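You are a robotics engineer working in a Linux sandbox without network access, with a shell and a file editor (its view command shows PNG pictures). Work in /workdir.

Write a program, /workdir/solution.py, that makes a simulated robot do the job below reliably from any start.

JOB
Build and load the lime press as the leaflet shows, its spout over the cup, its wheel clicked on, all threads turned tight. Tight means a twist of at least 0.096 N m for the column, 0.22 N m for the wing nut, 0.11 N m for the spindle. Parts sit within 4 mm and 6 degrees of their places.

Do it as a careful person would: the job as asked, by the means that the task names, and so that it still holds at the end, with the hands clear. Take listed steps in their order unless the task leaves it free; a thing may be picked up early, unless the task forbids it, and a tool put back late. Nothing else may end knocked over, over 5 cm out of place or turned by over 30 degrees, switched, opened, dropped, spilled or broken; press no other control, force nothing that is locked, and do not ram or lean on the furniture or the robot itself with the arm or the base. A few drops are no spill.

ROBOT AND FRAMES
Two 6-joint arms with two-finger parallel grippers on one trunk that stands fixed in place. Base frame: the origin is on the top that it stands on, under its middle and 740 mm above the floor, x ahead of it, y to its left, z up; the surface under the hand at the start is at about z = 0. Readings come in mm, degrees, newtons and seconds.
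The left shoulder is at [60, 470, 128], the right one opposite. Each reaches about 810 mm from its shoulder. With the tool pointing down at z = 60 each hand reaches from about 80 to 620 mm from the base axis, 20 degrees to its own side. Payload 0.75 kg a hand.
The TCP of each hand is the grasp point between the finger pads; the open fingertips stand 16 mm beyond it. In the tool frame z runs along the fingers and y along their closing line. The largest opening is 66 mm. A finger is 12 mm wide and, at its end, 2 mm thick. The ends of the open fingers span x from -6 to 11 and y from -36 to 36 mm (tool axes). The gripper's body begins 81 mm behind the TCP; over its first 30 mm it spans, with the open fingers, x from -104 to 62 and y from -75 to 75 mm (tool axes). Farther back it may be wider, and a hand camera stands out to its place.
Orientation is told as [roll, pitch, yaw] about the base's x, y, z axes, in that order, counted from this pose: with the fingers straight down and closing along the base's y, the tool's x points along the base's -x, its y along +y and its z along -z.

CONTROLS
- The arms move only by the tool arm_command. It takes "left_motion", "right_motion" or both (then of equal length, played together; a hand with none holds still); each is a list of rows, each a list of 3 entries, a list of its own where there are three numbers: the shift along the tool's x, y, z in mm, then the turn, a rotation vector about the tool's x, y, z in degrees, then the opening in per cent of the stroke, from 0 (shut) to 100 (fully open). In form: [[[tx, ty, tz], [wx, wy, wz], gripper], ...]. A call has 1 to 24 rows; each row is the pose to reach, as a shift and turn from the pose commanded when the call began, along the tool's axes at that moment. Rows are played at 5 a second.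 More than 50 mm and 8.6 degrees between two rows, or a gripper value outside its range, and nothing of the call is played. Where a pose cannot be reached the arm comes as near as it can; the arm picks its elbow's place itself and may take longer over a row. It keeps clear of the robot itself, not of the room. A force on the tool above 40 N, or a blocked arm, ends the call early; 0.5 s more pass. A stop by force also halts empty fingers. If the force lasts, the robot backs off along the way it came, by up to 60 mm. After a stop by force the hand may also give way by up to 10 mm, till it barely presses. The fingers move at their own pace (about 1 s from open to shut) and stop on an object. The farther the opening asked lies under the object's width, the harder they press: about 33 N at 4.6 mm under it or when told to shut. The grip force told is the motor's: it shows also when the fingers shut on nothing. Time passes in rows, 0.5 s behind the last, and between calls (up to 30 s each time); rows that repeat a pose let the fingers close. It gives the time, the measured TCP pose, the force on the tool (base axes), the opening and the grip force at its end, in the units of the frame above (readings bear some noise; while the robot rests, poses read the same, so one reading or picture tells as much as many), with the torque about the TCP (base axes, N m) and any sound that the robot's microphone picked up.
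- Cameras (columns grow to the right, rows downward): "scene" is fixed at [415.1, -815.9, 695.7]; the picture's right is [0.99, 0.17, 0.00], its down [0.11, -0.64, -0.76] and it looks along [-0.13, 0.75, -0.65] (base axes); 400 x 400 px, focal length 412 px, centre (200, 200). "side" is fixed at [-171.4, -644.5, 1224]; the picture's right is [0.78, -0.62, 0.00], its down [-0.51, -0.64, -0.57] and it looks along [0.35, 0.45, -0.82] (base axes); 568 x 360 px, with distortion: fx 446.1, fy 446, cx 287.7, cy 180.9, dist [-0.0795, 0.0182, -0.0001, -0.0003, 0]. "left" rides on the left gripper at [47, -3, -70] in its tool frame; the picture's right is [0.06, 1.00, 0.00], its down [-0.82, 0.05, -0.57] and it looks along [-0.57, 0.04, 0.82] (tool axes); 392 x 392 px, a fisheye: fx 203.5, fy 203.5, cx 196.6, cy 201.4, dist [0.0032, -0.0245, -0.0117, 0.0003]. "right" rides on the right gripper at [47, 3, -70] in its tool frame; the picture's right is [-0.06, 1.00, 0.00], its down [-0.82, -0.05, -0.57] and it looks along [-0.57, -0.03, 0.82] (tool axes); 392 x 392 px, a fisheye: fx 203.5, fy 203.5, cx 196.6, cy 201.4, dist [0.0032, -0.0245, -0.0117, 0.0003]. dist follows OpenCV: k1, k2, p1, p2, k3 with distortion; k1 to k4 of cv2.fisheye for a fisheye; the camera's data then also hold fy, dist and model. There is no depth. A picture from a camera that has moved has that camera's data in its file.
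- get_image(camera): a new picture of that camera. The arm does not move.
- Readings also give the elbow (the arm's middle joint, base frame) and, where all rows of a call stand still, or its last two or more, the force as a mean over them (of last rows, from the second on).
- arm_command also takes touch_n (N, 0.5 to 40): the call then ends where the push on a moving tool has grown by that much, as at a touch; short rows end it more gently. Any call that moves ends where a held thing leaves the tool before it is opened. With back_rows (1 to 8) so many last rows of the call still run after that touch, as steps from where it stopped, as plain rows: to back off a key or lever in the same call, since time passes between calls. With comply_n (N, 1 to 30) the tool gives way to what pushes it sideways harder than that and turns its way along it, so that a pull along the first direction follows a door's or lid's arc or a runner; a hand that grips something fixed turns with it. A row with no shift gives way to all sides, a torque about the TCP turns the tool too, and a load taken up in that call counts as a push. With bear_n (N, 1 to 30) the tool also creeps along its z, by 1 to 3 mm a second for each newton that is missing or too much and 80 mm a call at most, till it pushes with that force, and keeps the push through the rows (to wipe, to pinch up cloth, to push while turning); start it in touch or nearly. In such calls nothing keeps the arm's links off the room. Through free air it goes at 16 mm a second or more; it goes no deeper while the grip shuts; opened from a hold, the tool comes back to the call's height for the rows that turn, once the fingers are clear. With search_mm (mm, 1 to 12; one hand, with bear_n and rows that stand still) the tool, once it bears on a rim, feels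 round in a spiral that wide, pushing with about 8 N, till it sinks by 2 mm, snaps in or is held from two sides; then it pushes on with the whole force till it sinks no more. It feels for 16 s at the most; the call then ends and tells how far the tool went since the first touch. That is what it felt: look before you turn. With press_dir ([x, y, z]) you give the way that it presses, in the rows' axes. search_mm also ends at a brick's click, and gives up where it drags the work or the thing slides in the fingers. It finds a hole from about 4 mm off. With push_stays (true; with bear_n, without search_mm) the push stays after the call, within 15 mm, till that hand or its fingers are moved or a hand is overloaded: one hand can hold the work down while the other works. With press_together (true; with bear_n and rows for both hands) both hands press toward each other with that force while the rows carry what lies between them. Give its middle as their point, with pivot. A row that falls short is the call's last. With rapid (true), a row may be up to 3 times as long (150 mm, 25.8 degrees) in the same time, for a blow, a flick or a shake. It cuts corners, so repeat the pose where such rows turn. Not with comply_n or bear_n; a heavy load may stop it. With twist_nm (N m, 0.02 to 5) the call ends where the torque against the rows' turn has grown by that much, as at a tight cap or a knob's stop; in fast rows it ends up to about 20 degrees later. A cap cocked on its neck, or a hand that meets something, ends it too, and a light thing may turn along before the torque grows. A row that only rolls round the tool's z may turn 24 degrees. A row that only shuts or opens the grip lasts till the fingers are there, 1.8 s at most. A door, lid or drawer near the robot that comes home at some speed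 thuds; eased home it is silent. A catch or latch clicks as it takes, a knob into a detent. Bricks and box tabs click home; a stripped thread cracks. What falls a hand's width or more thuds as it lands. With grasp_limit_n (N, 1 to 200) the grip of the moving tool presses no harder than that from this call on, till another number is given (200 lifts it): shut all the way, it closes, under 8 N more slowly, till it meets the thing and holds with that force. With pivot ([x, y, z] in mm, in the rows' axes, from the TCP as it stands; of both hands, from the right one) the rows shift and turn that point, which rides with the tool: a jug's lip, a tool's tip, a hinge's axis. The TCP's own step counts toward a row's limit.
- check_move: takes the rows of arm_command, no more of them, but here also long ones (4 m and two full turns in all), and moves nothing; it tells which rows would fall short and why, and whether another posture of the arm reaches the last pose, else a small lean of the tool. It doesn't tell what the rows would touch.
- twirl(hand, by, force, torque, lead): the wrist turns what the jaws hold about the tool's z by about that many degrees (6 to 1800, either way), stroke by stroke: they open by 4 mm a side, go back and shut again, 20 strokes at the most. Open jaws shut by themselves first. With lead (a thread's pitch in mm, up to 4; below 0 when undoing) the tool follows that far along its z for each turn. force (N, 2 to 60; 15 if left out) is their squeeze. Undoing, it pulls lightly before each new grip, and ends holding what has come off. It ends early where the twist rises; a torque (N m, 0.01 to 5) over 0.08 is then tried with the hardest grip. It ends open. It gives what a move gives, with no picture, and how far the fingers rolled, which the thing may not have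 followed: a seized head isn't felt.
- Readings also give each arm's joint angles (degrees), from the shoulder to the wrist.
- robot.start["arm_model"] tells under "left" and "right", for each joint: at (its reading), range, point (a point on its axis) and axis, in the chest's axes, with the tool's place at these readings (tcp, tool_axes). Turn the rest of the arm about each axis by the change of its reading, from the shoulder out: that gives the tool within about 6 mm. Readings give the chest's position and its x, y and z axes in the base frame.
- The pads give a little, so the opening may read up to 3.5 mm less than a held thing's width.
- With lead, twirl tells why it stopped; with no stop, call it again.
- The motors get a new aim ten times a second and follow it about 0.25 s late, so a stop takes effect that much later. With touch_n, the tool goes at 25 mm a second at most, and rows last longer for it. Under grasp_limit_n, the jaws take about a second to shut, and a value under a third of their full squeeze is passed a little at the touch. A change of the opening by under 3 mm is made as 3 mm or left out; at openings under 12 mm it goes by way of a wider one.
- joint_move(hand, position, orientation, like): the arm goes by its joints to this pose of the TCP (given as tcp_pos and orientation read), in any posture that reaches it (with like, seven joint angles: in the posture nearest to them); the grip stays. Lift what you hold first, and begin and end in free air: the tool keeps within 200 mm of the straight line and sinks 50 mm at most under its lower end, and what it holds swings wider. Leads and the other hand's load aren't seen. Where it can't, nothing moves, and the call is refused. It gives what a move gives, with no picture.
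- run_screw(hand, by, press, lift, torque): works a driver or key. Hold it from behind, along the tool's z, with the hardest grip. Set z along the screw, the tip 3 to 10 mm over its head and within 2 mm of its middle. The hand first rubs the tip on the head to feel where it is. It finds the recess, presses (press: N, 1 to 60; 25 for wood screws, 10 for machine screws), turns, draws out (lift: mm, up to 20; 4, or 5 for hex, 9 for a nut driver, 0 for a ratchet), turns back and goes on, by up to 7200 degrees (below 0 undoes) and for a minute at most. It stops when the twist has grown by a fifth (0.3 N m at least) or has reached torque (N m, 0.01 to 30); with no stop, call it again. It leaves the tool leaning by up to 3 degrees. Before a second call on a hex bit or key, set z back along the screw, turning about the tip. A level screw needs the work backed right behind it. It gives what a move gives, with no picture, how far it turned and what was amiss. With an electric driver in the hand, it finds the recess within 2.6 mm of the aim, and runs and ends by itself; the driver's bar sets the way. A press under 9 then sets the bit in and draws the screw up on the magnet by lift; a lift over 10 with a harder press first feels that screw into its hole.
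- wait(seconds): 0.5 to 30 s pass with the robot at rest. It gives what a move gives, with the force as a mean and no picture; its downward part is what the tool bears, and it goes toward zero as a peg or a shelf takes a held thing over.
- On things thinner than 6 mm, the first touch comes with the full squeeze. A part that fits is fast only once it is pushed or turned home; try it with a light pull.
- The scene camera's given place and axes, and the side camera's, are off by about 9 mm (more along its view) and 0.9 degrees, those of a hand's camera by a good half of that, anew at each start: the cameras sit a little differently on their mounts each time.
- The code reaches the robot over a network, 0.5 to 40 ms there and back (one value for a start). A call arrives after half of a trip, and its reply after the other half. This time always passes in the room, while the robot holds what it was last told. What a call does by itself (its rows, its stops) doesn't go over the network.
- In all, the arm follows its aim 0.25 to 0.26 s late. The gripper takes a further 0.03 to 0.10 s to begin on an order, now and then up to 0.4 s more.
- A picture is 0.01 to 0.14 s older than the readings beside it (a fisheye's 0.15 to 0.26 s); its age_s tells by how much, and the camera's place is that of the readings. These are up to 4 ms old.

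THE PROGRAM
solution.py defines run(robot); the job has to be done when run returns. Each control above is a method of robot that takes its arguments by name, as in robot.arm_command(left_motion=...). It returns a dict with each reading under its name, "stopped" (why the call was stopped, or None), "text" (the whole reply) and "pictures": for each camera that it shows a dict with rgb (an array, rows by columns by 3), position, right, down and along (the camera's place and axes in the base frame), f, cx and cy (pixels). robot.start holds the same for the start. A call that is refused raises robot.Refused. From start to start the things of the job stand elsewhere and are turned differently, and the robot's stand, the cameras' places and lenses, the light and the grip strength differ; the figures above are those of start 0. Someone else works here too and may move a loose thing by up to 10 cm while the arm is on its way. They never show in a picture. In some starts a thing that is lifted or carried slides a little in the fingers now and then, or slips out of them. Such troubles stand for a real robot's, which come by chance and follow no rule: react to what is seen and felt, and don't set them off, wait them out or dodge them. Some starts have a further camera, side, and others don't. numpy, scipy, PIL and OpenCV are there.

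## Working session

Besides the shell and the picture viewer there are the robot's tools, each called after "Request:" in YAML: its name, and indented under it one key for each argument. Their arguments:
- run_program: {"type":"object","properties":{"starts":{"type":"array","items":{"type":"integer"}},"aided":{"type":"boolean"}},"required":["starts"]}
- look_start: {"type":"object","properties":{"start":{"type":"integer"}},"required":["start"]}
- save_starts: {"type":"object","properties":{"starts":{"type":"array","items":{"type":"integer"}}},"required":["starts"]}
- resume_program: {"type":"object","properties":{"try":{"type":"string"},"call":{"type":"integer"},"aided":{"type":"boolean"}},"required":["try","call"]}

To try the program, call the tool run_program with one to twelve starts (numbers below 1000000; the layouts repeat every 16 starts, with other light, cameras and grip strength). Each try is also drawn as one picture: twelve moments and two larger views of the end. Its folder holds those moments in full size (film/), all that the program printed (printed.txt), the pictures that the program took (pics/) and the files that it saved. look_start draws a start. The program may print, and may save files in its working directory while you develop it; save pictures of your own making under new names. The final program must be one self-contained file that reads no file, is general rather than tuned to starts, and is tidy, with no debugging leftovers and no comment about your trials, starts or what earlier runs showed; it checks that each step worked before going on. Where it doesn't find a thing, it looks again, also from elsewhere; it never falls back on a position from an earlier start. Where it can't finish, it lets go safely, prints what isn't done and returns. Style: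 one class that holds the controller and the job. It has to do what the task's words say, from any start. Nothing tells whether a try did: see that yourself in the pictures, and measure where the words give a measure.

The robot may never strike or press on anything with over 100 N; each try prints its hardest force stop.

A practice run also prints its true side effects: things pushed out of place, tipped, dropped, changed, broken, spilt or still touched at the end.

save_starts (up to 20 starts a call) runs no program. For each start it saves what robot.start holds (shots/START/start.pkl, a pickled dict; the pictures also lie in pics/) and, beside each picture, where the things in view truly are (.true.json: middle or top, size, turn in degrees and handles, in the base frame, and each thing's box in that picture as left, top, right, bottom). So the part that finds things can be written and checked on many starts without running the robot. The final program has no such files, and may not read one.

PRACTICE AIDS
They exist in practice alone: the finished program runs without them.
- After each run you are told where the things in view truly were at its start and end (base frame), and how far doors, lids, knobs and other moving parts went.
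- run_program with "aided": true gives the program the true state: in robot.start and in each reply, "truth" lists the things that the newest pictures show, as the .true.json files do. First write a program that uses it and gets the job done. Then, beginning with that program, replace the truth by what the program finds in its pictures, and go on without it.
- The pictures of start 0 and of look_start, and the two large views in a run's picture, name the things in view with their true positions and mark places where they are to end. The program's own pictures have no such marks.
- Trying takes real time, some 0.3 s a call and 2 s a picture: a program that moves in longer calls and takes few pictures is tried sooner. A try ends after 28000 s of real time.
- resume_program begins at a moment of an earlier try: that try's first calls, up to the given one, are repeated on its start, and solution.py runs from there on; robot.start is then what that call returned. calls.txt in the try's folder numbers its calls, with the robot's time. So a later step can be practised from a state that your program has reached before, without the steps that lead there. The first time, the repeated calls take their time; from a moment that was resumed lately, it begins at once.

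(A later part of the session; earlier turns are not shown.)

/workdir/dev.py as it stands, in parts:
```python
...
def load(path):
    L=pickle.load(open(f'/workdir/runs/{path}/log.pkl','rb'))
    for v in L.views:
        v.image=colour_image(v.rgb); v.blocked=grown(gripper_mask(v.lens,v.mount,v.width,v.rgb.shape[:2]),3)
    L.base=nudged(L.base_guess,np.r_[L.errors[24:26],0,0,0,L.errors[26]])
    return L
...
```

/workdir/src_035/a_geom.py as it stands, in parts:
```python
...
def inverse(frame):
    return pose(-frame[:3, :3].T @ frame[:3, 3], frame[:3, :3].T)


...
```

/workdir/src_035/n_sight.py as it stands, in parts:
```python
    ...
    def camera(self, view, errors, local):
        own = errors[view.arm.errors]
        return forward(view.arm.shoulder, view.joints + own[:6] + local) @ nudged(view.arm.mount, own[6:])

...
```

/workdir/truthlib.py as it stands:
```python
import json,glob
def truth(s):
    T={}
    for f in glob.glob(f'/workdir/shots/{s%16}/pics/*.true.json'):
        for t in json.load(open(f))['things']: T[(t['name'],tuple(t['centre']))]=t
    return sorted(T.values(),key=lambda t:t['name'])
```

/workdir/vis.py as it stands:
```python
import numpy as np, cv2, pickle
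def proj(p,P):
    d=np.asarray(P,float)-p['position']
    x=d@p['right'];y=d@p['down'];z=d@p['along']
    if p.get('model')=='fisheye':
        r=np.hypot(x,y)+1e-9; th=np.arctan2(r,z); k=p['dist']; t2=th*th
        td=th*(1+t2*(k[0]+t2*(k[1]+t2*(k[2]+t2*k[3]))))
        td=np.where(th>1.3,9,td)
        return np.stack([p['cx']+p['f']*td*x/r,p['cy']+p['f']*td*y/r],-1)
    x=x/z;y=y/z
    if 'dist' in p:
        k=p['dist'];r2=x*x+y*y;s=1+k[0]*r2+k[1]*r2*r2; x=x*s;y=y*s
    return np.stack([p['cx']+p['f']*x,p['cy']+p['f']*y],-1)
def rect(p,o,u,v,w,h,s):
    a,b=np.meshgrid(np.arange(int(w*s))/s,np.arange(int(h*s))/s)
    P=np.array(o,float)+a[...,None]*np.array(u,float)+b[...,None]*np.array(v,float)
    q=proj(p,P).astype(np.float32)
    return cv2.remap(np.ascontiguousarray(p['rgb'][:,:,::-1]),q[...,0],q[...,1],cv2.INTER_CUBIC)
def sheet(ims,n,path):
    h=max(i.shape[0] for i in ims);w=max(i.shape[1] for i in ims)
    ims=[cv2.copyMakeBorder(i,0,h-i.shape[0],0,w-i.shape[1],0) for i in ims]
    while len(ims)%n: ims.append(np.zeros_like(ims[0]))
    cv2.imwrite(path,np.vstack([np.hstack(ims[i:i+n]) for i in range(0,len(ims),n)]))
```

Request:
run_program:
  starts: [48,49,50,51,52,53,54,55,56,57,58,62]
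  aided: true

```text
start 48: the program ran to its end; ended at 1897 s after 1384 calls; force stops 0; side effects: none; picture: runs/035_start48/film.png
truly, at the start (base frame, mm): red press base middle [306.0, -30.0, 30.0], turned -90.0 degrees; blue juice cup middle [201.0, 385.0, 18.0], turned -132.0 degrees; juice pan middle [424.0, 347.0, 21.0], turned -123.0 degrees; black drain disc middle [278.0, 328.0, 14.0], turned -166.0 degrees; steel basket middle [445.0, 132.0, 41.0], turned 180.0 degrees; lime slice middle [122.0, 271.0, 6.0], turned -13.0 degrees; lime slice middle [226.0, 148.0, 16.0], turned 130.0 degrees; wooden plunger middle [313.0, 165.0, 38.0], turned -90.0 degrees; red crossbar middle [349.0, -286.0, 31.0], turned -89.0 degrees; washer middle [282.0, -199.0, 22.0], turned -89.0 degrees; washer middle [222.0, -200.0, 22.0], turned -89.0 degrees; column middle [418.0, -201.0, 94.0], turned -89.0 degrees; wing nut middle [387.0, -327.0, 18.0], turned 55.0 degrees; column middle [418.0, -260.0, 94.0], turned -89.0 degrees; wing nut middle [192.0, -387.0, 18.0], turned -53.0 degrees; spindle middle [544.0, -387.0, 12.0], turned -58.0 degrees
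truly, at the end (base frame, mm): red press base middle [306.0, -30.0, 30.0], turned -90.0 degrees; blue juice cup middle [260.0, -30.0, 36.0], turned -134.0 degrees; juice pan middle [320.0, -29.0, 66.0], turned -91.0 degrees; black drain disc middle [328.0, -29.0, 67.0], turned 164.0 degrees; steel basket middle [329.0, -28.0, 94.0], turned 166.0 degrees; lime slice middle [329.0, -27.0, 89.0], turned 2.0 degrees; lime slice middle [329.0, -29.0, 77.0], turned 102.0 degrees; wooden plunger middle [329.0, -29.0, 123.0], turned -106.0 degrees; red crossbar middle [329.0, -29.0, 165.0], turned -90.0 degrees; washer middle [328.0, 39.0, 170.0], turned -59.0 degrees; washer middle [328.0, -99.0, 170.0], turned -105.0 degrees; column middle [328.0, 40.0, 102.0], turned -61.0 degrees; wing nut middle [328.0, -100.0, 181.0], turned 141.0 degrees; column middle [328.0, -100.0, 102.0], turned -74.0 degrees; wing nut middle [328.0, 40.0, 181.0], turned 83.0 degrees; spindle middle [329.0, -29.0, 191.0], turned -103.0 degrees
 0.4] [ 0.6  0.3 -0.3  0.3  0. ]
TRUE click_on wheel 
== mark 1383 t=1892 wall=2538 wheel
                                                                                                                                                                                                                                                                                                                                                                                                                                                                                                                                                                                                                                                                                                                                                                                                                                                                                                                                                                                                                                                                                                                                                                                                                                                                                                                            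                                                                                                                                                                                                                                                                                                                                                                                                                                                                                                                                                                                                                                                                                                                                                                                                                                                                                                                                                                                                                                                                                                                                                                    
ALL DONE

start 49: the program ran to its end; ended at 2319 s after 1739 calls; force stops 0; side effects: none; picture: runs/035_start49/film.png
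truly, at the start (base frame, mm): red press base middle [356.0, -30.0, 30.0], turned -90.0 degrees; blue juice cup middle [185.0, 343.0, 18.0], turned -59.0 degrees; juice pan middle [503.0, 354.0, 19.0], turned -152.0 degrees; black drain disc middle [394.0, 328.0, 14.0], turned -31.0 degrees; steel basket middle [493.0, 156.0, 41.0], turned -81.0 degrees; lime slice middle [254.0, 371.0, 6.0], turned -82.0 degrees; lime slice middle [276.0, 148.0, 16.0], turned 130.0 degrees; wooden plunger middle [363.0, 165.0, 38.0], turned -90.0 degrees; red crossbar middle [401.0, -285.0, 31.0], turned -90.0 degrees; washer middle [336.0, -197.0, 22.0], turned -90.0 degrees; washer middle [276.0, -197.0, 22.0], turned -90.0 degrees; column middle [471.0, -200.0, 94.0], turned -90.0 degrees; wing nut middle [515.0, -272.0, 9.0], turned 1.0 degrees; column middle [471.0, -260.0, 94.0], turned -90.0 degrees; wing nut middle [232.0, -394.0, 11.0], turned 102.0 degrees; spindle middle [457.0, -131.0, 12.0], turned 102.0 degrees
truly, at the end (base frame, mm): red press base middle [357.0, -31.0, 30.0], turned -89.0 degrees; blue juice cup middle [312.0, -33.0, 36.0], turned -41.0 degrees; juice pan middle [370.0, -30.0, 66.0], turned -88.0 degrees; black drain disc middle [380.0, -30.0, 67.0], turned -63.0 degrees; steel basket middle [380.0, -29.0, 94.0], turned -108.0 degrees; lime slice middle [380.0, -30.0, 89.0], turned 54.0 degrees; lime slice middle [379.0, -31.0, 77.0], turned 90.0 degrees; wooden plunger middle [381.0, -29.0, 123.0], turned -103.0 degrees; red crossbar middle [381.0, -29.0, 165.0], turned 91.0 degrees; washer middle [381.0, -100.0, 170.0], turned 30.0 degrees; washer middle [379.0, 40.0, 170.0], turned 66.0 degrees; column middle [378.0, 40.0, 102.0], turned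 -58.0 degrees; wing nut middle [381.0, -100.0, 181.0], turned 40.0 degrees; column middle [381.0, -100.0, 102.0], turned -112.0 degrees; wing nut middle [378.0, 40.0, 181.0], turned -68.0 degrees; spindle middle [381.0, -29.0, 191.0], turned 50.0 degrees
 0.6] [ 0.6  0.6 -0.6  1.   0. ]
TRUE click_on wheel 
== mark 1738 t=2314 wall=2998 wheel
                                                                                                                                                                                                                                                                                                                                                                                                                                                                                                                                                                                                                                                                                                                                                                                                                                                                                                                                                                                                                                                                                                                                                                                                                                                                                                                                                                                                                                                                                                                                                                                                                                                                                                                                                                                                                                                                                                                                                                                                                                                                                                                                      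                                                                                                                                                                                                                                                                                                                                                          
ALL DONE

start 50: the program ran to its end; ended at 2347 s after 1735 calls; force stops 0; side effects: none; picture: runs/035_start50/film.png
truly, at the start (base frame, mm): red press base middle [306.0, -30.0, 30.0], turned -90.0 degrees; blue juice cup middle [221.0, 305.0, 28.0], turned -90.0 degrees; juice pan middle [436.0, 291.0, 24.0], turned 146.0 degrees; black drain disc middle [292.0, 307.0, 14.0], turned -100.0 degrees; steel basket middle [415.0, 165.0, 41.0], turned -63.0 degrees; lime slice middle [127.0, 263.0, 6.0], turned -168.0 degrees; lime slice middle [226.0, 148.0, 16.0], turned 130.0 degrees; wooden plunger middle [313.0, 165.0, 38.0], turned -90.0 degrees; red crossbar middle [346.0, -291.0, 31.0], turned -94.0 degrees; washer middle [287.0, -199.0, 22.0], turned -94.0 degrees; washer middle [227.0, -195.0, 22.0], turned -94.0 degrees; column middle [421.0, -211.0, 94.0], turned -94.0 degrees; wing nut middle [282.0, -267.0, 20.0], turned -94.0 degrees; column middle [417.0, -271.0, 94.0], turned -94.0 degrees; wing nut middle [203.0, -370.0, 18.0], turned -89.0 degrees; spindle middle [453.0, -307.0, 15.0], turned 51.0 degrees
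truly, at the end (base frame, mm): red press base middle [305.0, -30.0, 30.0], turned -90.0 degrees; blue juice cup middle [261.0, -31.0, 36.0], turned -73.0 degrees; juice pan middle [320.0, -29.0, 66.0], turned -91.0 degrees; black drain disc middle [329.0, -29.0, 67.0], turned -113.0 degrees; steel basket middle [329.0, -29.0, 94.0], turned -79.0 degrees; lime slice middle [331.0, -30.0, 89.0], turned -155.0 degrees; lime slice middle [332.0, -29.0, 77.0], turned 134.0 degrees; wooden plunger middle [330.0, -29.0, 123.0], turned -102.0 degrees; red crossbar middle [328.0, -29.0, 165.0], turned -90.0 degrees; washer middle [327.0, -100.0, 170.0], turned 24.0 degrees; washer middle [328.0, 41.0, 170.0], turned -48.0 degrees; column middle [328.0, 40.0, 102.0], turned -65.0 degrees; wing nut middle [328.0, -100.0, 181.0], turned -97.0 degrees; column middle [328.0, -100.0, 102.0], turned -63.0 degrees; wing nut middle [328.0, 40.0, 181.0], turned -123.0 degrees; spindle middle [328.0, -29.0, 191.0], turned -110.0 degrees
 0.8] [ 1.   0.7 -0.7  0.5  0. ]
TRUE click_on wheel 
== mark 1734 t=2344 wall=2970 wheel
                                                                                                                                                                                                                                                                                                                                                                                                                                                                                                                                                                                                                                                                                                                                                                                                                                                                                                                                                                                                                                                                                                                                                                                                                                                                                                                        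                                                                                                                                                                                                                                                                                                                                                                                                                                                                                                                                                                                                                                                                                                                                                                                                                                                                                                                                                                                                                                                                                                                                                                        
ALL DONE

start 51: the program ran to its end; ended at 2280 s after 1654 calls; force stops 0; side effects: none; picture: runs/035_start51/film.png
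truly, at the start (base frame, mm): red press base middle [355.0, 20.0, 30.0], turned -90.0 degrees; blue juice cup middle [198.0, 298.0, 18.0], turned 52.0 degrees; juice pan middle [505.0, 312.0, 24.0], turned -29.0 degrees; black drain disc middle [362.0, 336.0, 14.0], turned -91.0 degrees; steel basket middle [470.0, 197.0, 41.0], turned -91.0 degrees; lime slice middle [242.0, 483.0, 6.0], turned 4.0 degrees; lime slice middle [290.0, 188.0, 16.0], turned 129.0 degrees; wooden plunger middle [377.0, 204.0, 38.0], turned -91.0 degrees; red crossbar middle [401.0, -235.0, 31.0], turned -90.0 degrees; washer middle [336.0, -147.0, 22.0], turned -90.0 degrees; washer middle [276.0, -147.0, 22.0], turned -90.0 degrees; column middle [471.0, -150.0, 94.0], turned -90.0 degrees; wing nut middle [336.0, -215.0, 20.0], turned -90.0 degrees; column middle [471.0, -210.0, 94.0], turned -90.0 degrees; wing nut middle [276.0, -215.0, 20.0], turned -90.0 degrees; spindle middle [492.0, -356.0, 19.0], turned -125.0 degrees
truly, at the end (base frame, mm): red press base middle [358.0, 21.0, 30.0], turned -91.0 degrees; blue juice cup middle [313.0, 21.0, 36.0], turned 78.0 degrees; juice pan middle [372.0, 21.0, 66.0], turned -92.0 degrees; black drain disc middle [381.0, 21.0, 67.0], turned -120.0 degrees; steel basket middle [381.0, 20.0, 94.0], turned -143.0 degrees; lime slice middle [381.0, 22.0, 77.0], turned -160.0 degrees; lime slice middle [383.0, 21.0, 89.0], turned 111.0 degrees; wooden plunger middle [382.0, 20.0, 123.0], turned -116.0 degrees; red crossbar middle [381.0, 21.0, 165.0], turned -92.0 degrees; washer middle [380.0, -49.0, 170.0], turned 61.0 degrees; washer middle [382.0, 90.0, 170.0], turned -34.0 degrees; column middle [382.0, 90.0, 102.0], turned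 -77.0 degrees; wing nut middle [382.0, 90.0, 181.0], turned 139.0 degrees; column middle [379.0, -49.0, 102.0], turned -62.0 degrees; wing nut middle [379.0, -49.0, 181.0], turned -145.0 degrees; spindle middle [381.0, 21.0, 191.0], turned -48.0 degrees
 0.4] [ 0.7  0.2 -0.2  0.9  0. ]
TRUE click_on wheel 
== mark 1653 t=2277 wall=2951 wheel
                                                                                                                                                                                                                                                                                                                                                                                                                                                                                                                                                                                                                                                                                                                                                                                                                                                                                                                                                                                                                                                                                                                                                                                                                                                                                                                                                                                                                                                                                                                                                                                                                                                                                                                                                                                                                                                                                                                                                                                                                                                                                                                                       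                                                                                                                                                                                                                                                                                                                                                         
ALL DONE

start 52: the program ran to its end; ended at 2504 s after 1741 calls; force stops 0; side effects: none; picture: runs/035_start52/film.png
truly, at the start (base frame, mm): red press base middle [356.0, 70.0, 30.0], turned -90.0 degrees; blue juice cup middle [193.0, 352.0, 18.0], turned -63.0 degrees; juice pan middle [499.0, 379.0, 24.0], turned -110.0 degrees; black drain disc middle [346.0, 397.0, 14.0], turned -90.0 degrees; steel basket middle [487.0, 239.0, 41.0], turned -10.0 degrees; lime slice middle [276.0, 323.0, 16.0], turned 90.0 degrees; lime slice middle [276.0, 248.0, 16.0], turned 130.0 degrees; wooden plunger middle [363.0, 265.0, 38.0], turned -90.0 degrees; red crossbar middle [394.0, -181.0, 31.0], turned -93.0 degrees; washer middle [333.0, -90.0, 22.0], turned -93.0 degrees; washer middle [273.0, -87.0, 22.0], turned -93.0 degrees; column middle [468.0, -100.0, 94.0], turned -93.0 degrees; wing nut middle [424.0, -58.0, 9.0], turned 23.0 degrees; column middle [465.0, -160.0, 94.0], turned -93.0 degrees; wing nut middle [200.0, -265.0, 8.0], turned -157.0 degrees; spindle middle [543.0, -168.0, 12.0], turned 80.0 degrees
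truly, at the end (base frame, mm): red press base middle [356.0, 70.0, 30.0], turned -90.0 degrees; blue juice cup middle [310.0, 70.0, 36.0], turned -47.0 degrees; juice pan middle [370.0, 71.0, 66.0], turned -87.0 degrees; black drain disc middle [378.0, 72.0, 67.0], turned -157.0 degrees; steel basket middle [379.0, 72.0, 94.0], turned -27.0 degrees; lime slice middle [378.0, 73.0, 89.0], turned 76.0 degrees; lime slice middle [380.0, 73.0, 77.0], turned 128.0 degrees; wooden plunger middle [380.0, 72.0, 123.0], turned -102.0 degrees; red crossbar middle [379.0, 71.0, 165.0], turned -90.0 degrees; washer middle [378.0, 0.0, 170.0], turned -42.0 degrees; washer middle [379.0, 140.0, 170.0], turned -62.0 degrees; column middle [378.0, 140.0, 102.0], turned -118.0 degrees; wing nut middle [378.0, 0.0, 181.0], turned 141.0 degrees; column middle [378.0, 0.0, 102.0], turned -64.0 degrees; wing nut middle [378.0, 140.0, 181.0], turned 49.0 degrees; spindle middle [379.0, 71.0, 191.0], turned -10.0 degrees
. ]
TRUE click_on wheel ([25.0, 1.0, 252.0], 19.0, 0)
== mark 1740 t=2500 wall=3386 wheel
                                                                                                                                                                                                                                                                                                                                                                                                                                                                                                                                                                                                                                                                                                                                                                                                                                                                                                                                                                                                                                                                                                                                                                                                                                                                                                                                           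                                                                                                                                                                                                                                                                                                                                                                                                                                                                                                                                                                                                                                                                                                                                                                                                                                                                                                                                                                                                                                                                                                                                                     
ALL DONE

start 53: the program ran to its end; ended at 2195 s after 1533 calls; force stops 0; side effects: none; picture: runs/035_start53/film.png
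truly, at the start (base frame, mm): red press base middle [355.0, 20.0, 30.0], turned -90.0 degrees; blue juice cup middle [219.0, 339.0, 18.0], turned 103.0 degrees; juice pan middle [483.0, 345.0, 24.0], turned 178.0 degrees; black drain disc middle [357.0, 340.0, 14.0], turned -94.0 degrees; steel basket middle [481.0, 173.0, 41.0], turned 82.0 degrees; lime slice middle [270.0, 463.0, 6.0], turned 81.0 degrees; lime slice middle [277.0, 195.0, 16.0], turned 126.0 degrees; wooden plunger middle [365.0, 207.0, 38.0], turned -94.0 degrees; red crossbar middle [401.0, -235.0, 31.0], turned -90.0 degrees; washer middle [336.0, -147.0, 22.0], turned -90.0 degrees; washer middle [276.0, -147.0, 22.0], turned -90.0 degrees; column middle [471.0, -150.0, 94.0], turned -90.0 degrees; wing nut middle [440.0, -308.0, 18.0], turned -87.0 degrees; column middle [471.0, -210.0, 94.0], turned -90.0 degrees; wing nut middle [276.0, -215.0, 20.0], turned -90.0 degrees; spindle middle [402.0, -416.0, 12.0], turned 124.0 degrees
truly, at the end (base frame, mm): red press base middle [356.0, 20.0, 30.0], turned -90.0 degrees; blue juice cup middle [309.0, 21.0, 36.0], turned 113.0 degrees; juice pan middle [369.0, 21.0, 66.0], turned -90.0 degrees; black drain disc middle [377.0, 21.0, 67.0], turned -125.0 degrees; steel basket middle [378.0, 21.0, 94.0], turned 69.0 degrees; lime slice middle [376.0, 22.0, 89.0], turned 20.0 degrees; lime slice middle [376.0, 22.0, 77.0], turned 112.0 degrees; wooden plunger middle [380.0, 22.0, 123.0], turned -109.0 degrees; red crossbar middle [377.0, 20.0, 165.0], turned -90.0 degrees; washer middle [378.0, -50.0, 170.0], turned -45.0 degrees; washer middle [379.0, 90.0, 170.0], turned -96.0 degrees; column middle [378.0, 90.0, 102.0], turned -56.0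 degrees; wing nut middle [378.0, 90.0, 181.0], turned 84.0 degrees; column middle [378.0, -50.0, 102.0], turned -81.0 degrees; wing nut middle [378.0, -50.0, 181.0], turned -127.0 degrees; spindle middle [377.0, 20.0, 191.0], turned -77.0 degrees
-0.2] [ 0.2  0.7 -0.7  0.8  0. ]
TRUE click_on wheel 
== mark 1532 t=2191 wall=2841 wheel
                                                                                                                                                                                                                                                                                                                                                                                                                                                                                                                                                                                                                                                                                                                                                                                                                                                                                                                                                                                                                                                                                                                                                                                                                                                                                                                                                                                                                                                                                                                                                                                                                                                                                                                                                                                                                                                                                                                                                                                                                                                                                                                                              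                                                                                                                                                                                                                                                                                                                                                  
ALL DONE

start 54: the program ran to its end; ended at 2597 s after 1894 calls; force stops 0; side effects: none; picture: runs/035_start54/film.png
truly, at the start (base frame, mm): red press base middle [356.0, 20.0, 30.0], turned -90.0 degrees; blue juice cup middle [212.0, 359.0, 18.0], turned 158.0 degrees; juice pan middle [502.0, 357.0, 23.0], turned -25.0 degrees; black drain disc middle [346.0, 380.0, 14.0], turned -75.0 degrees; steel basket middle [482.0, 196.0, 41.0], turned 30.0 degrees; lime slice middle [235.0, 466.0, 6.0], turned -43.0 degrees; lime slice middle [281.0, 188.0, 16.0], turned 131.0 degrees; wooden plunger middle [367.0, 207.0, 38.0], turned -89.0 degrees; red crossbar middle [401.0, -235.0, 31.0], turned -90.0 degrees; washer middle [336.0, -147.0, 22.0], turned -90.0 degrees; washer middle [276.0, -147.0, 22.0], turned -90.0 degrees; column middle [471.0, -150.0, 94.0], turned -90.0 degrees; wing nut middle [448.0, -353.0, 18.0], turned 77.0 degrees; column middle [471.0, -210.0, 94.0], turned -90.0 degrees; wing nut middle [276.0, -215.0, 20.0], turned -90.0 degrees; spindle middle [484.0, -98.0, 12.0], turned 56.0 degrees
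truly, at the end (base frame, mm): red press base middle [356.0, 20.0, 30.0], turned -90.0 degrees; blue juice cup middle [311.0, 20.0, 36.0], turned 154.0 degrees; juice pan middle [370.0, 21.0, 66.0], turned -92.0 degrees; black drain disc middle [379.0, 21.0, 67.0], turned -119.0 degrees; steel basket middle [379.0, 20.0, 94.0], turned 2.0 degrees; lime slice middle [380.0, 23.0, 89.0], turned 17.0 degrees; lime slice middle [379.0, 22.0, 77.0], turned 106.0 degrees; wooden plunger middle [380.0, 20.0, 123.0], turned -103.0 degrees; red crossbar middle [379.0, 21.0, 165.0], turned -90.0 degrees; washer middle [379.0, -49.0, 170.0], turned -57.0 degrees; washer middle [379.0, 89.0, 170.0], turned -178.0 degrees; column middle [379.0, 90.0, 102.0], turned -78.0 degrees; wing nut middle [379.0, 90.0, 181.0], turned 139.0 degrees; column middle [379.0, -50.0, 102.0], turned -60.0 degrees; spindle middle [379.0, 21.0, 191.0], turned -107.0 degrees; black hand wheel middle [379.0, 21.0, 229.0], turned 42.0 degrees
 0.1] [ 0.1  0.6 -0.6  0.5  0. ]
TRUE click_on wheel 
== mark 1893 t=2593 wall=3503 wheel
                                                                                                                                                                                                                                                                                                                                                                                                                                                                                                                                                                                                                                                                                                                                                                                                                                                                                                                                                                                                                                                                                                                                                                                                                                                                                                                                  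                                                                                                                                                                                                                                                                                                                                                                                                                                                                                                                                                                                                                                                                                                                                                                                                                                                                                                                                                                                                                                                                                                                                                              
ALL DONE

start 55: the program ran to its end; ended at 1977 s after 1468 calls; force stops 0; side effects: none; picture: runs/035_start55/film.png
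truly, at the start (base frame, mm): red press base middle [356.0, -80.0, 30.0], turned -90.0 degrees; blue juice cup middle [233.0, 335.0, 18.0], turned -98.0 degrees; juice pan middle [512.0, 224.0, 22.0], turned -135.0 degrees; black drain disc middle [346.0, 247.0, 14.0], turned -90.0 degrees; steel basket middle [477.0, 98.0, 41.0], turned 134.0 degrees; lime slice middle [193.0, 197.0, 6.0], turned 86.0 degrees; lime slice middle [276.0, 98.0, 16.0], turned 130.0 degrees; wooden plunger middle [363.0, 115.0, 38.0], turned -90.0 degrees; red crossbar middle [400.0, -361.0, 31.0], turned -86.0 degrees; washer middle [329.0, -278.0, 22.0], turned -86.0 degrees; washer middle [269.0, -282.0, 22.0], turned -86.0 degrees; column middle [463.0, -271.0, 94.0], turned -86.0 degrees; wing nut middle [334.0, -345.0, 20.0], turned -86.0 degrees; column middle [468.0, -330.0, 94.0], turned -86.0 degrees; wing nut middle [272.0, -453.0, 18.0], turned 3.0 degrees; spindle middle [519.0, -377.0, 19.0], turned -21.0 degrees
truly, at the end (base frame, mm): red press base middle [355.0, -80.0, 30.0], turned -90.0 degrees; blue juice cup middle [310.0, -81.0, 36.0], turned -113.0 degrees; juice pan middle [369.0, -79.0, 66.0], turned -90.0 degrees; black drain disc middle [378.0, -79.0, 67.0], turned -60.0 degrees; steel basket middle [379.0, -79.0, 94.0], turned 119.0 degrees; lime slice middle [379.0, -79.0, 89.0], turned -62.0 degrees; lime slice middle [378.0, -79.0, 77.0], turned 98.0 degrees; wooden plunger middle [379.0, -80.0, 123.0], turned -108.0 degrees; red crossbar middle [378.0, -81.0, 165.0], turned -91.0 degrees; washer middle [377.0, -150.0, 170.0], turned -68.0 degrees; washer middle [379.0, -9.0, 170.0], turned -74.0 degrees; column middle [378.0, -10.0, 102.0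], turned -58.0 degrees; wing nut middle [378.0, -150.0, 181.0], turned -113.0 degrees; column middle [378.0, -150.0, 102.0], turned -38.0 degrees; wing nut middle [378.0, -10.0, 181.0], turned 53.0 degrees; spindle middle [378.0, -81.0, 191.0], turned 17.0 degrees
 0.2] [ 0.2  0.9 -0.9  0.4  0. ]
TRUE click_on wheel 
== mark 1467 t=1973 wall=2631 wheel
                                                                                                                                                                                                                                                                                                                                                                                                                                                                                                                                                                                                                                                                                                                                                                                                                                                                                                                                                                                                                                                                                                                                                                                                                                                                                                                                                                                                                                                                                                                                                                                                                                                                                                                                                                                                                                                                                                                                                                                                                                                                                                                            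                                                                                                                                                                                                                                                                                                                                                                    
ALL DONE

start 56: the program ran to its end; ended at 2589 s after 1840 calls; force stops 0; side effects: none; picture: runs/035_start56/film.png
truly, at the start (base frame, mm): red press base middle [355.0, 20.0, 30.0], turned -90.0 degrees; blue juice cup middle [266.0, 416.0, 18.0], turned 77.0 degrees; juice pan middle [521.0, 360.0, 18.0], turned 106.0 degrees; black drain disc middle [335.0, 366.0, 14.0], turned -90.0 degrees; steel basket middle [478.0, 226.0, 41.0], turned -164.0 degrees; lime slice middle [160.0, 298.0, 6.0], turned -79.0 degrees; lime slice middle [269.0, 194.0, 16.0], turned 131.0 degrees; wooden plunger middle [356.0, 212.0, 38.0], turned -89.0 degrees; red crossbar middle [409.0, -250.0, 31.0], turned -94.0 degrees; washer middle [350.0, -157.0, 22.0], turned -94.0 degrees; washer middle [290.0, -153.0, 22.0], turned -94.0 degrees; column middle [485.0, -169.0, 94.0], turned -94.0 degrees; wing nut middle [346.0, -225.0, 20.0], turned -94.0 degrees; column middle [481.0, -229.0, 94.0], turned -94.0 degrees; wing nut middle [286.0, -221.0, 20.0], turned -94.0 degrees; spindle middle [411.0, -375.0, 19.0], turned -30.0 degrees
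truly, at the end (base frame, mm): red press base middle [356.0, 20.0, 30.0], turned -91.0 degrees; blue juice cup middle [310.0, 20.0, 36.0], turned 74.0 degrees; juice pan middle [370.0, 22.0, 66.0], turned -91.0 degrees; black drain disc middle [380.0, 21.0, 67.0], turned -134.0 degrees; steel basket middle [381.0, 20.0, 94.0], turned 137.0 degrees; lime slice middle [381.0, 19.0, 77.0], turned -76.0 degrees; lime slice middle [380.0, 19.0, 89.0], turned 129.0 degrees; wooden plunger middle [382.0, 20.0, 123.0], turned -106.0 degrees; red crossbar middle [380.0, 20.0, 165.0], turned -91.0 degrees; washer middle [379.0, 90.0, 170.0], turned 170.0 degrees; washer middle [379.0, -49.0, 170.0], turned -86.0 degrees; column middle [380.0, 90.0, 102.0], turned -65.0 degrees; wing nut middle [380.0, 90.0, 181.0], turned -97.0 degrees; column middle [378.0, -50.0, 102.0], turned 116.0 degrees; wing nut middle [378.0, -50.0, 181.0], turned -128.0 degrees; spindle middle [380.0, 20.0, 191.0], turned -123.0 degrees
-0.4] [ 0.4  0.8 -0.8  0.9  0. ]
TRUE click_on wheel 
== mark 1839 t=2584 wall=3206 wheel
                                                                                                                                                                                                                                                                                                                                                                                                                                                                                                                                                                                                                                                                                                                                                                                                                                                                                                                                                                                                                                                                                                                                                                                                                                                                                                                                      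                                                                                                                                                                                                                                                                                                                                                                                                                                                                                                                                                                                                                                                                                                                                                                                                                                                                                                                                                                                                                                                                                                                                                          
ALL DONE

start 57: the program ran to its end; ended at 2381 s after 2343 calls; force stops 0; side effects: none; picture: runs/035_start57/film.png
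truly, at the start (base frame, mm): red press base middle [306.0, -30.0, 30.0], turned -90.0 degrees; blue juice cup middle [204.0, 346.0, 28.0], turned -47.0 degrees; juice pan middle [459.0, 327.0, 21.0], turned -133.0 degrees; black drain disc middle [333.0, 342.0, 14.0], turned -13.0 degrees; steel basket middle [424.0, 203.0, 41.0], turned -166.0 degrees; lime slice middle [135.0, 268.0, 6.0], turned 6.0 degrees; lime slice middle [224.0, 151.0, 16.0], turned 128.0 degrees; wooden plunger middle [311.0, 166.0, 38.0], turned -92.0 degrees; red crossbar middle [348.0, -305.0, 31.0], turned -90.0 degrees; washer middle [283.0, -217.0, 22.0], turned -90.0 degrees; washer middle [223.0, -216.0, 22.0], turned -90.0 degrees; column middle [418.0, -221.0, 94.0], turned -90.0 degrees; wing nut middle [283.0, -285.0, 20.0], turned -90.0 degrees; column middle [418.0, -281.0, 94.0], turned -90.0 degrees; wing nut middle [168.0, -410.0, 10.0], turned 86.0 degrees; spindle middle [423.0, -313.0, 22.0], turned 98.0 degrees
truly, at the end (base frame, mm): red press base middle [305.0, -30.0, 30.0], turned -90.0 degrees; blue juice cup middle [259.0, -30.0, 36.0], turned -33.0 degrees; juice pan middle [319.0, -32.0, 66.0], turned -90.0 degrees; black drain disc middle [328.0, -32.0, 67.0], turned -45.0 degrees; steel basket middle [329.0, -31.0, 94.0], turned 177.0 degrees; lime slice middle [330.0, -33.0, 89.0], turned 21.0 degrees; wooden plunger middle [328.0, -32.0, 123.0], turned -116.0 degrees; red crossbar middle [327.0, -30.0, 165.0], turned -91.0 degrees; washer middle [327.0, -101.0, 170.0], turned 54.0 degrees; washer middle [328.0, 40.0, 170.0], turned -49.0 degrees; column middle [328.0, 39.0, 102.0], turned -70.0 degrees; wing nut middle [327.0, -100.0, 181.0],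 turned -83.0 degrees; column middle [327.0, -100.0, 102.0], turned -71.0 degrees; wing nut middle [328.0, 39.0, 181.0], turned 6.0 degrees; spindle middle [327.0, -30.0, 191.0], turned -166.0 degrees; black hand wheel middle [327.0, -30.0, 229.0], turned -76.0 degrees
 0.4] [ 0.5  0.1 -0.1  0.3  0. ]
TRUE click_on wheel 
== mark 2342 t=2377 wall=3279 wheel
                                                                                                                                                                                                                                                                                                                                                                                                                                                                                                                                                                                                                                                                                                                                                                                                                                                                                                                                                                                                                                                                                                                                                                                                                                                                                                                                                                                                                                                                                                                                                                                                                                                                                                                                                                                                                                                                                                                                                                                                                                                                                                                        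                                                                                                                                                                                                                                                                                                                                                                        
ALL DONE

start 58: the program ran to its end; ended at 1610 s after 1147 calls; force stops 0; side effects: none; picture: runs/035_start58/film.png
truly, at the start (base frame, mm): red press base middle [356.0, -80.0, 30.0], turned -90.0 degrees; blue juice cup middle [195.0, 195.0, 18.0], turned 23.0 degrees; juice pan middle [506.0, 226.0, 24.0], turned -72.0 degrees; black drain disc middle [319.0, 298.0, 13.0], turned -1.0 degrees; steel basket middle [474.0, 89.0, 41.0], turned 2.0 degrees; lime slice middle [164.0, 314.0, 6.0], turned -27.0 degrees; lime slice middle [276.0, 98.0, 16.0], turned 130.0 degrees; wooden plunger middle [363.0, 115.0, 38.0], turned -90.0 degrees; red crossbar middle [401.0, -335.0, 31.0], turned -90.0 degrees; washer middle [336.0, -247.0, 22.0], turned -90.0 degrees; washer middle [276.0, -247.0, 22.0], turned -90.0 degrees; column middle [471.0, -250.0, 94.0], turned -90.0 degrees; wing nut middle [336.0, -315.0, 20.0], turned -90.0 degrees; column middle [471.0, -310.0, 94.0], turned -90.0 degrees; wing nut middle [214.0, -450.0, 8.0], turned 88.0 degrees; spindle middle [420.0, -462.0, 19.0], turned -31.0 degrees
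truly, at the end (base frame, mm): red press base middle [355.0, -79.0, 30.0], turned -90.0 degrees; blue juice cup middle [309.0, -78.0, 36.0], turned 23.0 degrees; juice pan middle [370.0, 93.0, 24.0], turned 87.0 degrees; black drain disc middle [377.0, -79.0, 64.0], turned -63.0 degrees; steel basket middle [378.0, -81.0, 89.0], turned -27.0 degrees; lime slice middle [381.0, -78.0, 74.0], turned -179.0 degrees; lime slice middle [378.0, -81.0, 86.0], turned 101.0 degrees; wooden plunger middle [378.0, -81.0, 120.0], turned -52.0 degrees; red crossbar middle [401.0, -335.0, 31.0], turned -90.0 degrees; washer middle [336.0, -247.0, 22.0], turned -90.0 degrees; washer middle [276.0, -247.0, 22.0], turned -90.0 degrees; column middle [471.0, -250.0, 94.0], turned -90.0 degrees; wing nut middle [336.0, -315.0, 20.0], turned -90.0 degrees; column middle [471.0, -310.0, 94.0], turned -90.0 degrees; wing nut middle [214.0, -450.0, 8.0], turned 88.0 degrees; spindle middle [420.0, -462.0, 19.0], turned -31.0 degrees
, 87.0, 0)
  swing right 15 cost 26
the spout is not over the cup.
                                                                                                                                                                                                                                                                                                                                                                                                                                                                                                                                                                                                                                                                                                                                                                                                                                                                                                                                                                                                                                                                                                                                                                                                                                                                                                                                                       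                                                                                                                                                                                                                                                                                                                                                                                                                                                                                                                                                                                                                                                                                                                                                                                                                                                                                                                                                                                                                                                                                                                                         
FAILED the pan cannot be fitted

start 62: the program ran to its end; ended at 4477 s after 2802 calls; force stops 1, the hardest at 40 N; side effects: none; picture: runs/035_start62/film.png
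truly, at the start (base frame, mm): red press base middle [356.0, -80.0, 30.0], turned -90.0 degrees; blue juice cup middle [267.0, 311.0, 23.0], turned 94.0 degrees; juice pan middle [496.0, 308.0, 18.0], turned 164.0 degrees; black drain disc middle [368.0, 299.0, 13.0], turned 130.0 degrees; steel basket middle [463.0, 201.0, 41.0], turned 96.0 degrees; lime slice middle [276.0, 173.0, 16.0], turned 90.0 degrees; lime slice middle [276.0, 98.0, 16.0], turned 130.0 degrees; wooden plunger middle [363.0, 115.0, 38.0], turned -90.0 degrees; red crossbar middle [401.0, -340.0, 31.0], turned -86.0 degrees; washer middle [330.0, -257.0, 22.0], turned -86.0 degrees; washer middle [270.0, -261.0, 22.0], turned -86.0 degrees; column middle [465.0, -250.0, 94.0], turned -86.0 degrees; wing nut middle [335.0, -325.0, 20.0], turned -86.0 degrees; column middle [469.0, -310.0, 94.0], turned -86.0 degrees; wing nut middle [275.0, -329.0, 20.0], turned -86.0 degrees; spindle middle [475.0, -357.0, 22.0], turned 7.0 degrees
truly, at the end (base frame, mm): red press base middle [339.0, -57.0, 33.0], turned -106.0 degrees; blue juice cup middle [294.0, -44.0, 40.0], turned -47.0 degrees; juice pan middle [352.0, -62.0, 69.0], turned -107.0 degrees; black drain disc middle [361.0, -64.0, 70.0], turned -21.0 degrees; steel basket middle [362.0, -64.0, 97.0], turned 19.0 degrees; lime slice middle [365.0, -64.0, 92.0], turned 99.0 degrees; wooden plunger middle [363.0, -66.0, 126.0], turned -120.0 degrees; red crossbar middle [361.0, -68.0, 168.0], turned -107.0 degrees; washer middle [381.0, -1.0, 174.0], turned -82.0 degrees; washer middle [342.0, -134.0, 171.0], turned -107.0 degrees; column middle [380.0, 2.0, 106.0], turned 84.0 degrees; wing nut middle [342.0, -135.0, 182.0],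 turned -81.0 degrees; column middle [342.0, -132.0, 103.0], turned -74.0 degrees; wing nut middle [381.0, 0.0, 186.0], turned -173.0 degrees; spindle middle [498.0, -360.0, 20.0], turned 37.0 degrees; black hand wheel middle [326.0, -446.0, 21.0], turned 106.0 degrees
0.16] support 0.10 colour 0.37
the spindle is not to be found.
                                                                                                                                                                                                                                                                                                                                                                                                                                                                                                                                                                                                                                                                                                                                                                                                                                                                                                                                                                                                                                                                                                                                                                                                                                                                                                                                                                                                                                                                                                                                                                                                                                                                                                                                                                                                                                                                                                                                                                                                                                                                                                                                                   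                                                                                                                                                                                                                                                                                                                                             
FAILED the spindle cannot be fitted
```

```bash
cd /workdir; cut -c1-210 runs/035_start58/printed.txt | sed -n 1,110p
```

```text
== mark 64 t=99 wall=224 
CHOSEN ['column', 'pan']
  measure cup [199.8 192.5  19. ] [-0.0, -0.0, 1.0] support 0.74 colour 0.83
  plan cup left lean 10 w 43.8 cost 10
  last look 0.76 0.80 [ 0.5 -0.1  0.1 -0.1 -0.6 -0. ] [-0.  -0.   0.2  0.   0.1 -0. ]
  grasp [-0.1 -0.6 -1.2 -0.1 -0.1 -0.1] w 43.0 f 8.7 [-0.4, 0.0, 1.8]
  hold 0.54 293 [-3.1  0.2  3.1  0.2 -0.5 -0.1]
  poke [0. 0. 0.] at [0.2 0.3 6.7] reached -7.4 [-0.1, -0.6, 1.0]
  inspect cup 0.70 0.69 [-1.2  1.2] [ 1.6  1.4 -1.4  0.4  0. ]
TRUE stack cup ([-46.0, 1.0, 36.0], 23.0, 0)
== mark 99 t=143 wall=271 cup
ASKEW 10
  measure pan [520.3 223.3  21.5] [0.27, 0.0, 0.96] support 0.67 colour 0.89
  plan pan left lean 20 w 1.6 cost 8
  last look 0.64 0.58 [-0.2 -0.   0.3 -0.2  0.1  0.1] [-0.1  0.3  0.3  0.1  0.2  0.2]
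  grasp [-0.2 -0.6 -1.5 -0.2 -0.1 -0.5] w 2.5 f 33.2 [-3.7, 3.1, -0.3]
  hold 0.71 298 [ 0.2  1.1 -0.5 -1.3 -0.8  0.4]
  put back at [488.4 432.5   0. ] tilt 0
  put [ 0.7 -1.2  1.4 -0.4 -0.2 -0. ] [0.0, -1.6, 2.6] 2.5
PUTBACK pan [488.4 432.5  13.5] 0 [([474.0, 431.0, 14.0], -50.0, 0)]
(put back).
  measure pan [488.9 431.9  14.4] [-0.01, 0.01, 1.0] support 0.59 colour 0.61
  measure pan [489.5 431.6  13.2] [-0.0, -0.02, 1.0] support 0.52 colour 0.75
  plan pan left lean 20 w 1.6 cost 11
  last look 0.58 0.66 [-0.5 -0.3  1.3 -0.4 -0.9  0.4] [ 0.3 -0.   0.3 -0.5 -0.  -0.3]
  grasp [ 0.7 -0.4 -0.1  0.  -0.3 -0.1] w 2.5 f 32.6 [-3.4, 0.5, 1.3]
  hold 0.69 305 [ 0.9  1.2  1.5 -1.2  0.1  0.3]
  poke [0. 0. 0.] at [ 0.2  0.  10.8] reached -4.7 [1.1, -2.1, -0.6]
  poke [2.3 3.9 0. ] at [-2.  -0.  11.7] reached -3.5 [-2.7, 1.8, 0.1]
  poke [ 1.8 -2.9 -3.5] at [0.1 1.  9. ] reached -4.1 [0.4, 0.1, 6.8]
  inspect pan 0.75 0.75 [ 0.7 -1. ] [ 1.2  0.4 -0.4  0.6  1.9]
TRUE stack pan ([14.0, -2.0, 66.0], -82.0, 0)
== mark 193 t=276 wall=416 pan
  spout 0.71 8.7 ([14.0, -2.0, 66.0], -82.0, 0)
  swing right 15 cost 17
  spout 0.65 1.1 ([13.0, 0.0, 66.0], -89.0, 0)
TRUE aim pan ([13.0, 0.0, 66.0], -89.0, 0)
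== mark 221 t=315 wall=450 pan
  measure disc [325.4 294.5  14.2] [-0.02, 0.36, 0.93] support 0.82 colour 0.93
  plan disc left lean -30 w 50.6 cost 28
  last look 0.85 0.91 [ 0.1  0.   0.5  0.3  0.2 -0.4] [ 0.2 -0.2  0.3 -0.  -0.   0. ]
  grasp [-0.3 -0.   0.1  0.   0.1  0. ] w 49.0 f 32.6 [1.0, -0.6, -0.3]
  hold 0.86 142 [ 0.1 -0.1 -0.2 -0.1  1.5 -0. ]
  poke [0. 0. 0.] at [ 0.8 -0.6 11.8] reached -1.2 [-2.0, 5.3, 9.3]
  poke [ 0.  -0.  -1.2] at [-0.6  0.6 11.1] reached -4.6 [0.1, 2.0, 8.5]
  inspect disc 0.15 0.25 [7.4 0.8] [  7.4  12.4 -12.4   3.    0. ]
the disc does not sit in its place.
  measure disc [374.1 -89.4  72.7] [0.14, 0.18, 0.97] support 0.26 colour 0.00
  measure disc [368.   70.    4.2] [-0.01, 0.27, 0.96] support 0.41 colour 0.47
  measure disc [361.2  71.8  10.3] [-0.0, -0.0, 1.0] support 0.50 colour 0.42
  measure disc [356.3  83.2   2.9] [0.19, 0.18, 0.96] support 0.36 colour 0.66
  measure disc [365.4 103.7  30.3] [-0.0, -0.0, 1.0] support 0.49 colour 0.97
  measure disc [ 444.4 -373.8   13.7] [0.26, 0.01, 0.97] support 0.13 colour 0.00
  measure disc [ 342.8 -223.4   11.1] [0.0, -0.0, 1.0] support 0.41 colour 0.01
  measure disc [ 343.8 -525.5   14. ] [-0.0, 0.27, 0.96] support 0.56 colour 0.73
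  measure disc [ 340.5 -513.5   16.9] [0.18, 0.18, 0.97] support 0.01 colour 0.00
  measure disc [ 451.8 -434.9    4.3] [0.0, 0.0, 1.0] support 0.81 colour 0.05
  measure disc [ 240.3 -486.7   10.7] [-0.0, 0.0, 1.0] support 0.12 colour 0.00
  measure disc [ 439.3 -351.9   34.5] [0.04, -0.03, 1.0] support 0.17 colour 0.00
  measure disc [ 209.3 -315.7   10. ] [-0.08, 0.09, 0.99] support 0.67 colour 0.68
  measure disc [ 207.8 -318.3    8.4] [0.0, -0.0, 1.0] support 0.09 colour 0.00
  measure disc [ 152.9 -443.9   22.3] [-0.29, 0.06, 0.96] support 0.29 colour 0.84
  measure disc [  61.9 -234.5   22.7] [-0.26, -0.2, 0.94] support 0.12 colour 0.16
  measure disc [112.  -92.2  13.8] [-0.0, -0.0, 1.0] support 0.00 colour 0.00
  measure disc [ 105.6 -249.5    8. ] [0.0, -0.0, 1.0] support 0.46 colour 0.69
  measure disc [ 110.1 -252.5   14. ] [0.0, 0.0, 1.0] support 0.00 colour 0.00
  measure disc [ 114.4 -389.5   19.7] [-0.17, -0.16, 0.97] support 0.33 colour 0.84
  measure disc [ -46.6 -251.5   12.8] [-0.33, -0.0, 0.94] support 0.20 colour 0.14
  measure disc [ -31.9 -286.5    6. ] [-0.38, 0.0, 0.93] support 0.05 colour 0.00
  measure disc [ -51.1 -420.6   30.2] [-0.07, -0.12, 0.99] support 0.38 colour 0.89
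  measure disc [   3.1 -382.8   21.3] [0.2, -0.15, 0.97] support 0.28 colour 0.85
  measure disc [ -15.3 -267.3   35. ] [0.28, -0.0, 0.96] support 0.03 colour 0.00
  measure disc [-21.4 289.6   7.5] [-0.28, -0.0, 0.96] support 0.04 colour 0.00
  measure disc [ 77.6 349.8 -10.4] [-0.0, -0.0, 1.0] support 0.15 colour 0.04
  measure disc [ 81.2 368.5  23.5] [-0.05, 0.28, 0.96] support 0.31 colour 0.88
  measure disc [-56.4 191.   30.7] [-0.27, 0.06, 0.96] support 0.11 colour 0.00
  measure disc [356.5  93.2  32.1] [0.28, 0.01, 0.96] support 0.42 colour 0.58
  measure disc [364.6 103.2  32.9] [0.22, -0.27, 0.94] support 0.58 colour 0.98
  plan disc left lean 30 w 50.6 cost 23
  last look 0.57 0.59 [ 0.4  0.4 -0.4  0.7  0.5  0.1] [ 0.1  0.2  0.2  0.1 -0.  -0.1]
  grasp [ 4.7 -1.9  7.5 -1.1 -0.9  0. ] w 63.0 f 0.0 [1.6, 1.2, 15.2]
the disc is not in the fingers.
  measure disc [365.2  95.8  27.9] [0.0, -0.0, 1.0] support 0.77 colour 0.94
  measure disc [364.7  96.   27.7] [-0.03, -0.05, 1.0] support 0.89 colour 0.97
  plan disc right lean 20 w 50.6 cost 22
  measure disc [364.3  94.7  29.6] [0.11, -0.08, 0.99] support 0.61 colour 0.98
  last look 0.67 0.84 [ 0.1  1.4 -1.8  1.7  1.7  0.6] [-0.   0.1  0.2  0.2  0.1  0. ]
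  grasp [ 0.3  0.8  3.3  0.3 -0.1 -0.1] w 49.0 f 33.2 [0.3, -1.5, 6.1]
  hold 0.97 124 [-2.4  0.  -2.7  0.2 -0.3 -0.1]
  poke [0. 0. 0.] at [-0.3  0.5 10.1] reached -6.4 [-0.5, -0.2, 1.4]
  inspect disc 0.90 0.93 [1.4 1.3] [ 2.4 -2.1  2.1  0.3  0. ]
TRUE stack disc ([25.0, 1.0, 64.0], -63.0, 0)
== mark 490 t=686 wall=825 disc
  measure basket [477.4  82.5  40.7] [0.0, -0.01, 1.0] support 0.62 colour 0.84
  plan basket left lean 30 w 58.4 cost 9
  last look 0.50 0.61 [ 0.5  1.   0.7  1.4  0.2 -0. ] [ 0.3  0.2  0.1  0.1 -0.1 -0.1]
  grasp [ 0.2  0.3 -1.1  0.1  0.  -0. ] w 58.7 f 19.5 [2.4, -3.1, 0.7]
  hold 0.76 260 [-0.2 -0.8 -1.   1.1 -0.2 -0.7]
  poke [0. 0. 0.] at [ 1.2  1.  11.1] reached -7.4 [1.2, -0.8, 0.3]
  inspect basket 0.53 0.65 [-0.8  1.4] [ 2.2 -4.5  4.5  0.5  0. ]
the basket does not sit in its place.
  measure basket [378.8 -81.7  88.4] [0.05, 0.05, 1.0] support 0.59 colour 0.11
  inspect basket 0.48 0.58 [-0.9 -0.4] [ 2.9 -5.9  5.9  4.   0. ]
  measure basket [378.8 -80.9  87.4] [-0.0, 0.01, 1.0] support 0.65 colour 0.12
  plan basket right lean 0 w 58.4 cost 1
  last look 0.72 0.71 [ 0.2 -1.  -0.3 -1.2 -0.2 -0.1] [-0.1  0.4 -0.4  0.1 -0.1  0.1]
  grasp [-0.7 -0.4 -1.5 -0.1 -0.1  0.2] w 58.4 f 19.1 [-1.5, 0.2, 3.1]
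  hold 0.61 307 [-0.3  0.1 -3.3  0.1  0.2  0. ]
  poke [0. 0. 0.] at [-1.4  0.3 10.6] reached -9.7 [-1.8, -1.4, -0.5]
  inspect basket 0.54 0.63 [-0.6 -0.2] [ 2.5 -4.7  4.7  0.4  0. ]
```

```bash
cd /workdir && python3 show.py 035_start58 | tr '|' '\n' | sed -n 18,36p | tr '\n' '|'; sed -n '236,262p' runs/035_start58/calls.txt | cut -c1-200; python3 - <<'EOF'
from dev import *
L=load('035_start58')
for i,v in enumerate(L.views[38:52],38):
    T=v.truth['things'] if isinstance(v.truth,dict) else v.truth or []
    print(i,v.tag,v.n,v.width,[(t['name'][-4:],t['centre'],t['yaw'],t['tilt']) for t in T if 'pan' in t['name'] or 'disc' in t['name']], (v.camera@inverse(v.mount))[:3,3])
EOF
```

```text
 39 l grasp  n158 | 40 l sight_site pan n166 | 41 l two_views  n190 | 42 l look_at  n193 | 43 l two_views  n195 | 44 l look_at  n198 | 45 r sight_site  n202 | 46 r two_views  n218 | 47 r look_at  n221 | 48 l look_at  n225 | 49 l look_at  n228 | 50 l grasp  n234 | 51 l sight_site disc n244 | 52 l two_views  n264 | 53 l look_at  n267 | 57 r look_at  n283 | 58 r look_at  n286 | 59 l look_at  n290 | 60 l look_at  n293 |236 331.4 s arm_command
237 332.5 s arm_command
238 333.6 s arm_command
239 334.8 s arm_command
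240 336.2 s arm_command
241 337.5 s arm_command
242 342.4 s arm_command
243 343.4 s wait
244 343.4 s get_image
245 344.8 s arm_command
246 346.1 s arm_command
247 347.2 s arm_command
248 348.3 s arm_command
249 349.4 s arm_command
250 350.9 s arm_command
251 352.3 s arm_command
252 353.6 s arm_command
253 354.7 s arm_command
254 356.0 s arm_command
255 357.1 s arm_command
256 358.3 s arm_command
257 359.8 s arm_command
258 360.9 s arm_command
259 362.0 s arm_command
260 368.4 s arm_command
261 370.0 s arm_command
262 376.3 s arm_command
38 look_at 155 66.0 [(' pan', [474.0, 431.0, 14.0], -50.0, 0), ('disc', [319.0, 298.0, 13.0], -1.0, 21)] [497.88 451.78  83.89]
39 grasp 158 66.0 [(' pan', [474.0, 431.0, 14.0], -50.0, 0), ('disc', [319.0, 298.0, 13.0], -1.0, 21)] [480.11 472.17  60.02]
40 sight_site 166 2.8 [(' pan', [367.0, -80.0, 79.0], -79.0, 2), ('disc', [319.0, 298.0, 13.0], -1.0, 21)] [397.34 -48.81 100.72]
41 two_views 190 66.0 [(' pan', [370.0, -82.0, 66.0], -82.0, 0), ('disc', [319.0, 298.0, 13.0], -1.0, 21)] [394.5  -46.85 110.25]
42 look_at 193 66.0 [(' pan', [370.0, -82.0, 66.0], -82.0, 0), ('disc', [319.0, 298.0, 13.0], -1.0, 21)] [328.63 -87.47 136.52]
43 two_views 195 66.0 [(' pan', [370.0, -82.0, 66.0], -82.0, 0), ('disc', [319.0, 298.0, 13.0], -1.0, 21)] [328.69 -87.25 136.07]
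44 look_at 198 66.0 [(' pan', [370.0, -82.0, 66.0], -82.0, 0), ('disc', [319.0, 298.0, 13.0], -1.0, 21)] [330.64 -81.59 135.15]
45 sight_site 202 66.0 [(' pan', [370.0, -82.0, 66.0], -82.0, 0), ('disc', [319.0, 298.0, 13.0], -1.0, 21)] [316.23 -91.96 111.25]
46 two_views 218 65.5 [(' pan', [369.0, -80.0, 66.0], -89.0, 0), ('disc', [319.0, 298.0, 13.0], -1.0, 21)] [315.11 -82.43 112.36]
47 look_at 221 65.5 [(' pan', [369.0, -80.0, 66.0], -89.0, 0), ('disc', [319.0, 298.0, 13.0], -1.0, 21)] [331.24 -94.32 127.37]
48 look_at 225 66.0 [(' pan', [369.0, -80.0, 66.0], -89.0, 0), ('disc', [319.0, 298.0, 13.0], -1.0, 21)] [316.47 298.66  75.82]
49 look_at 228 66.0 [(' pan', [369.0, -80.0, 66.0], -89.0, 0), ('disc', [319.0, 298.0, 13.0], -1.0, 21)] [330.36 301.36  75.83]
50 grasp 234 66.0 [(' pan', [369.0, -80.0, 66.0], -89.0, 0), ('disc', [319.0, 298.0, 13.0], -1.0, 21)] [337.26 287.35  51.79]
51 sight_site 244 49.0 [(' pan', [369.0, -80.0, 66.0], -89.0, 0), ('disc', [375.0, -82.0, 85.0], 148.0, 1)] [376.37 -77.33  97.68]
```

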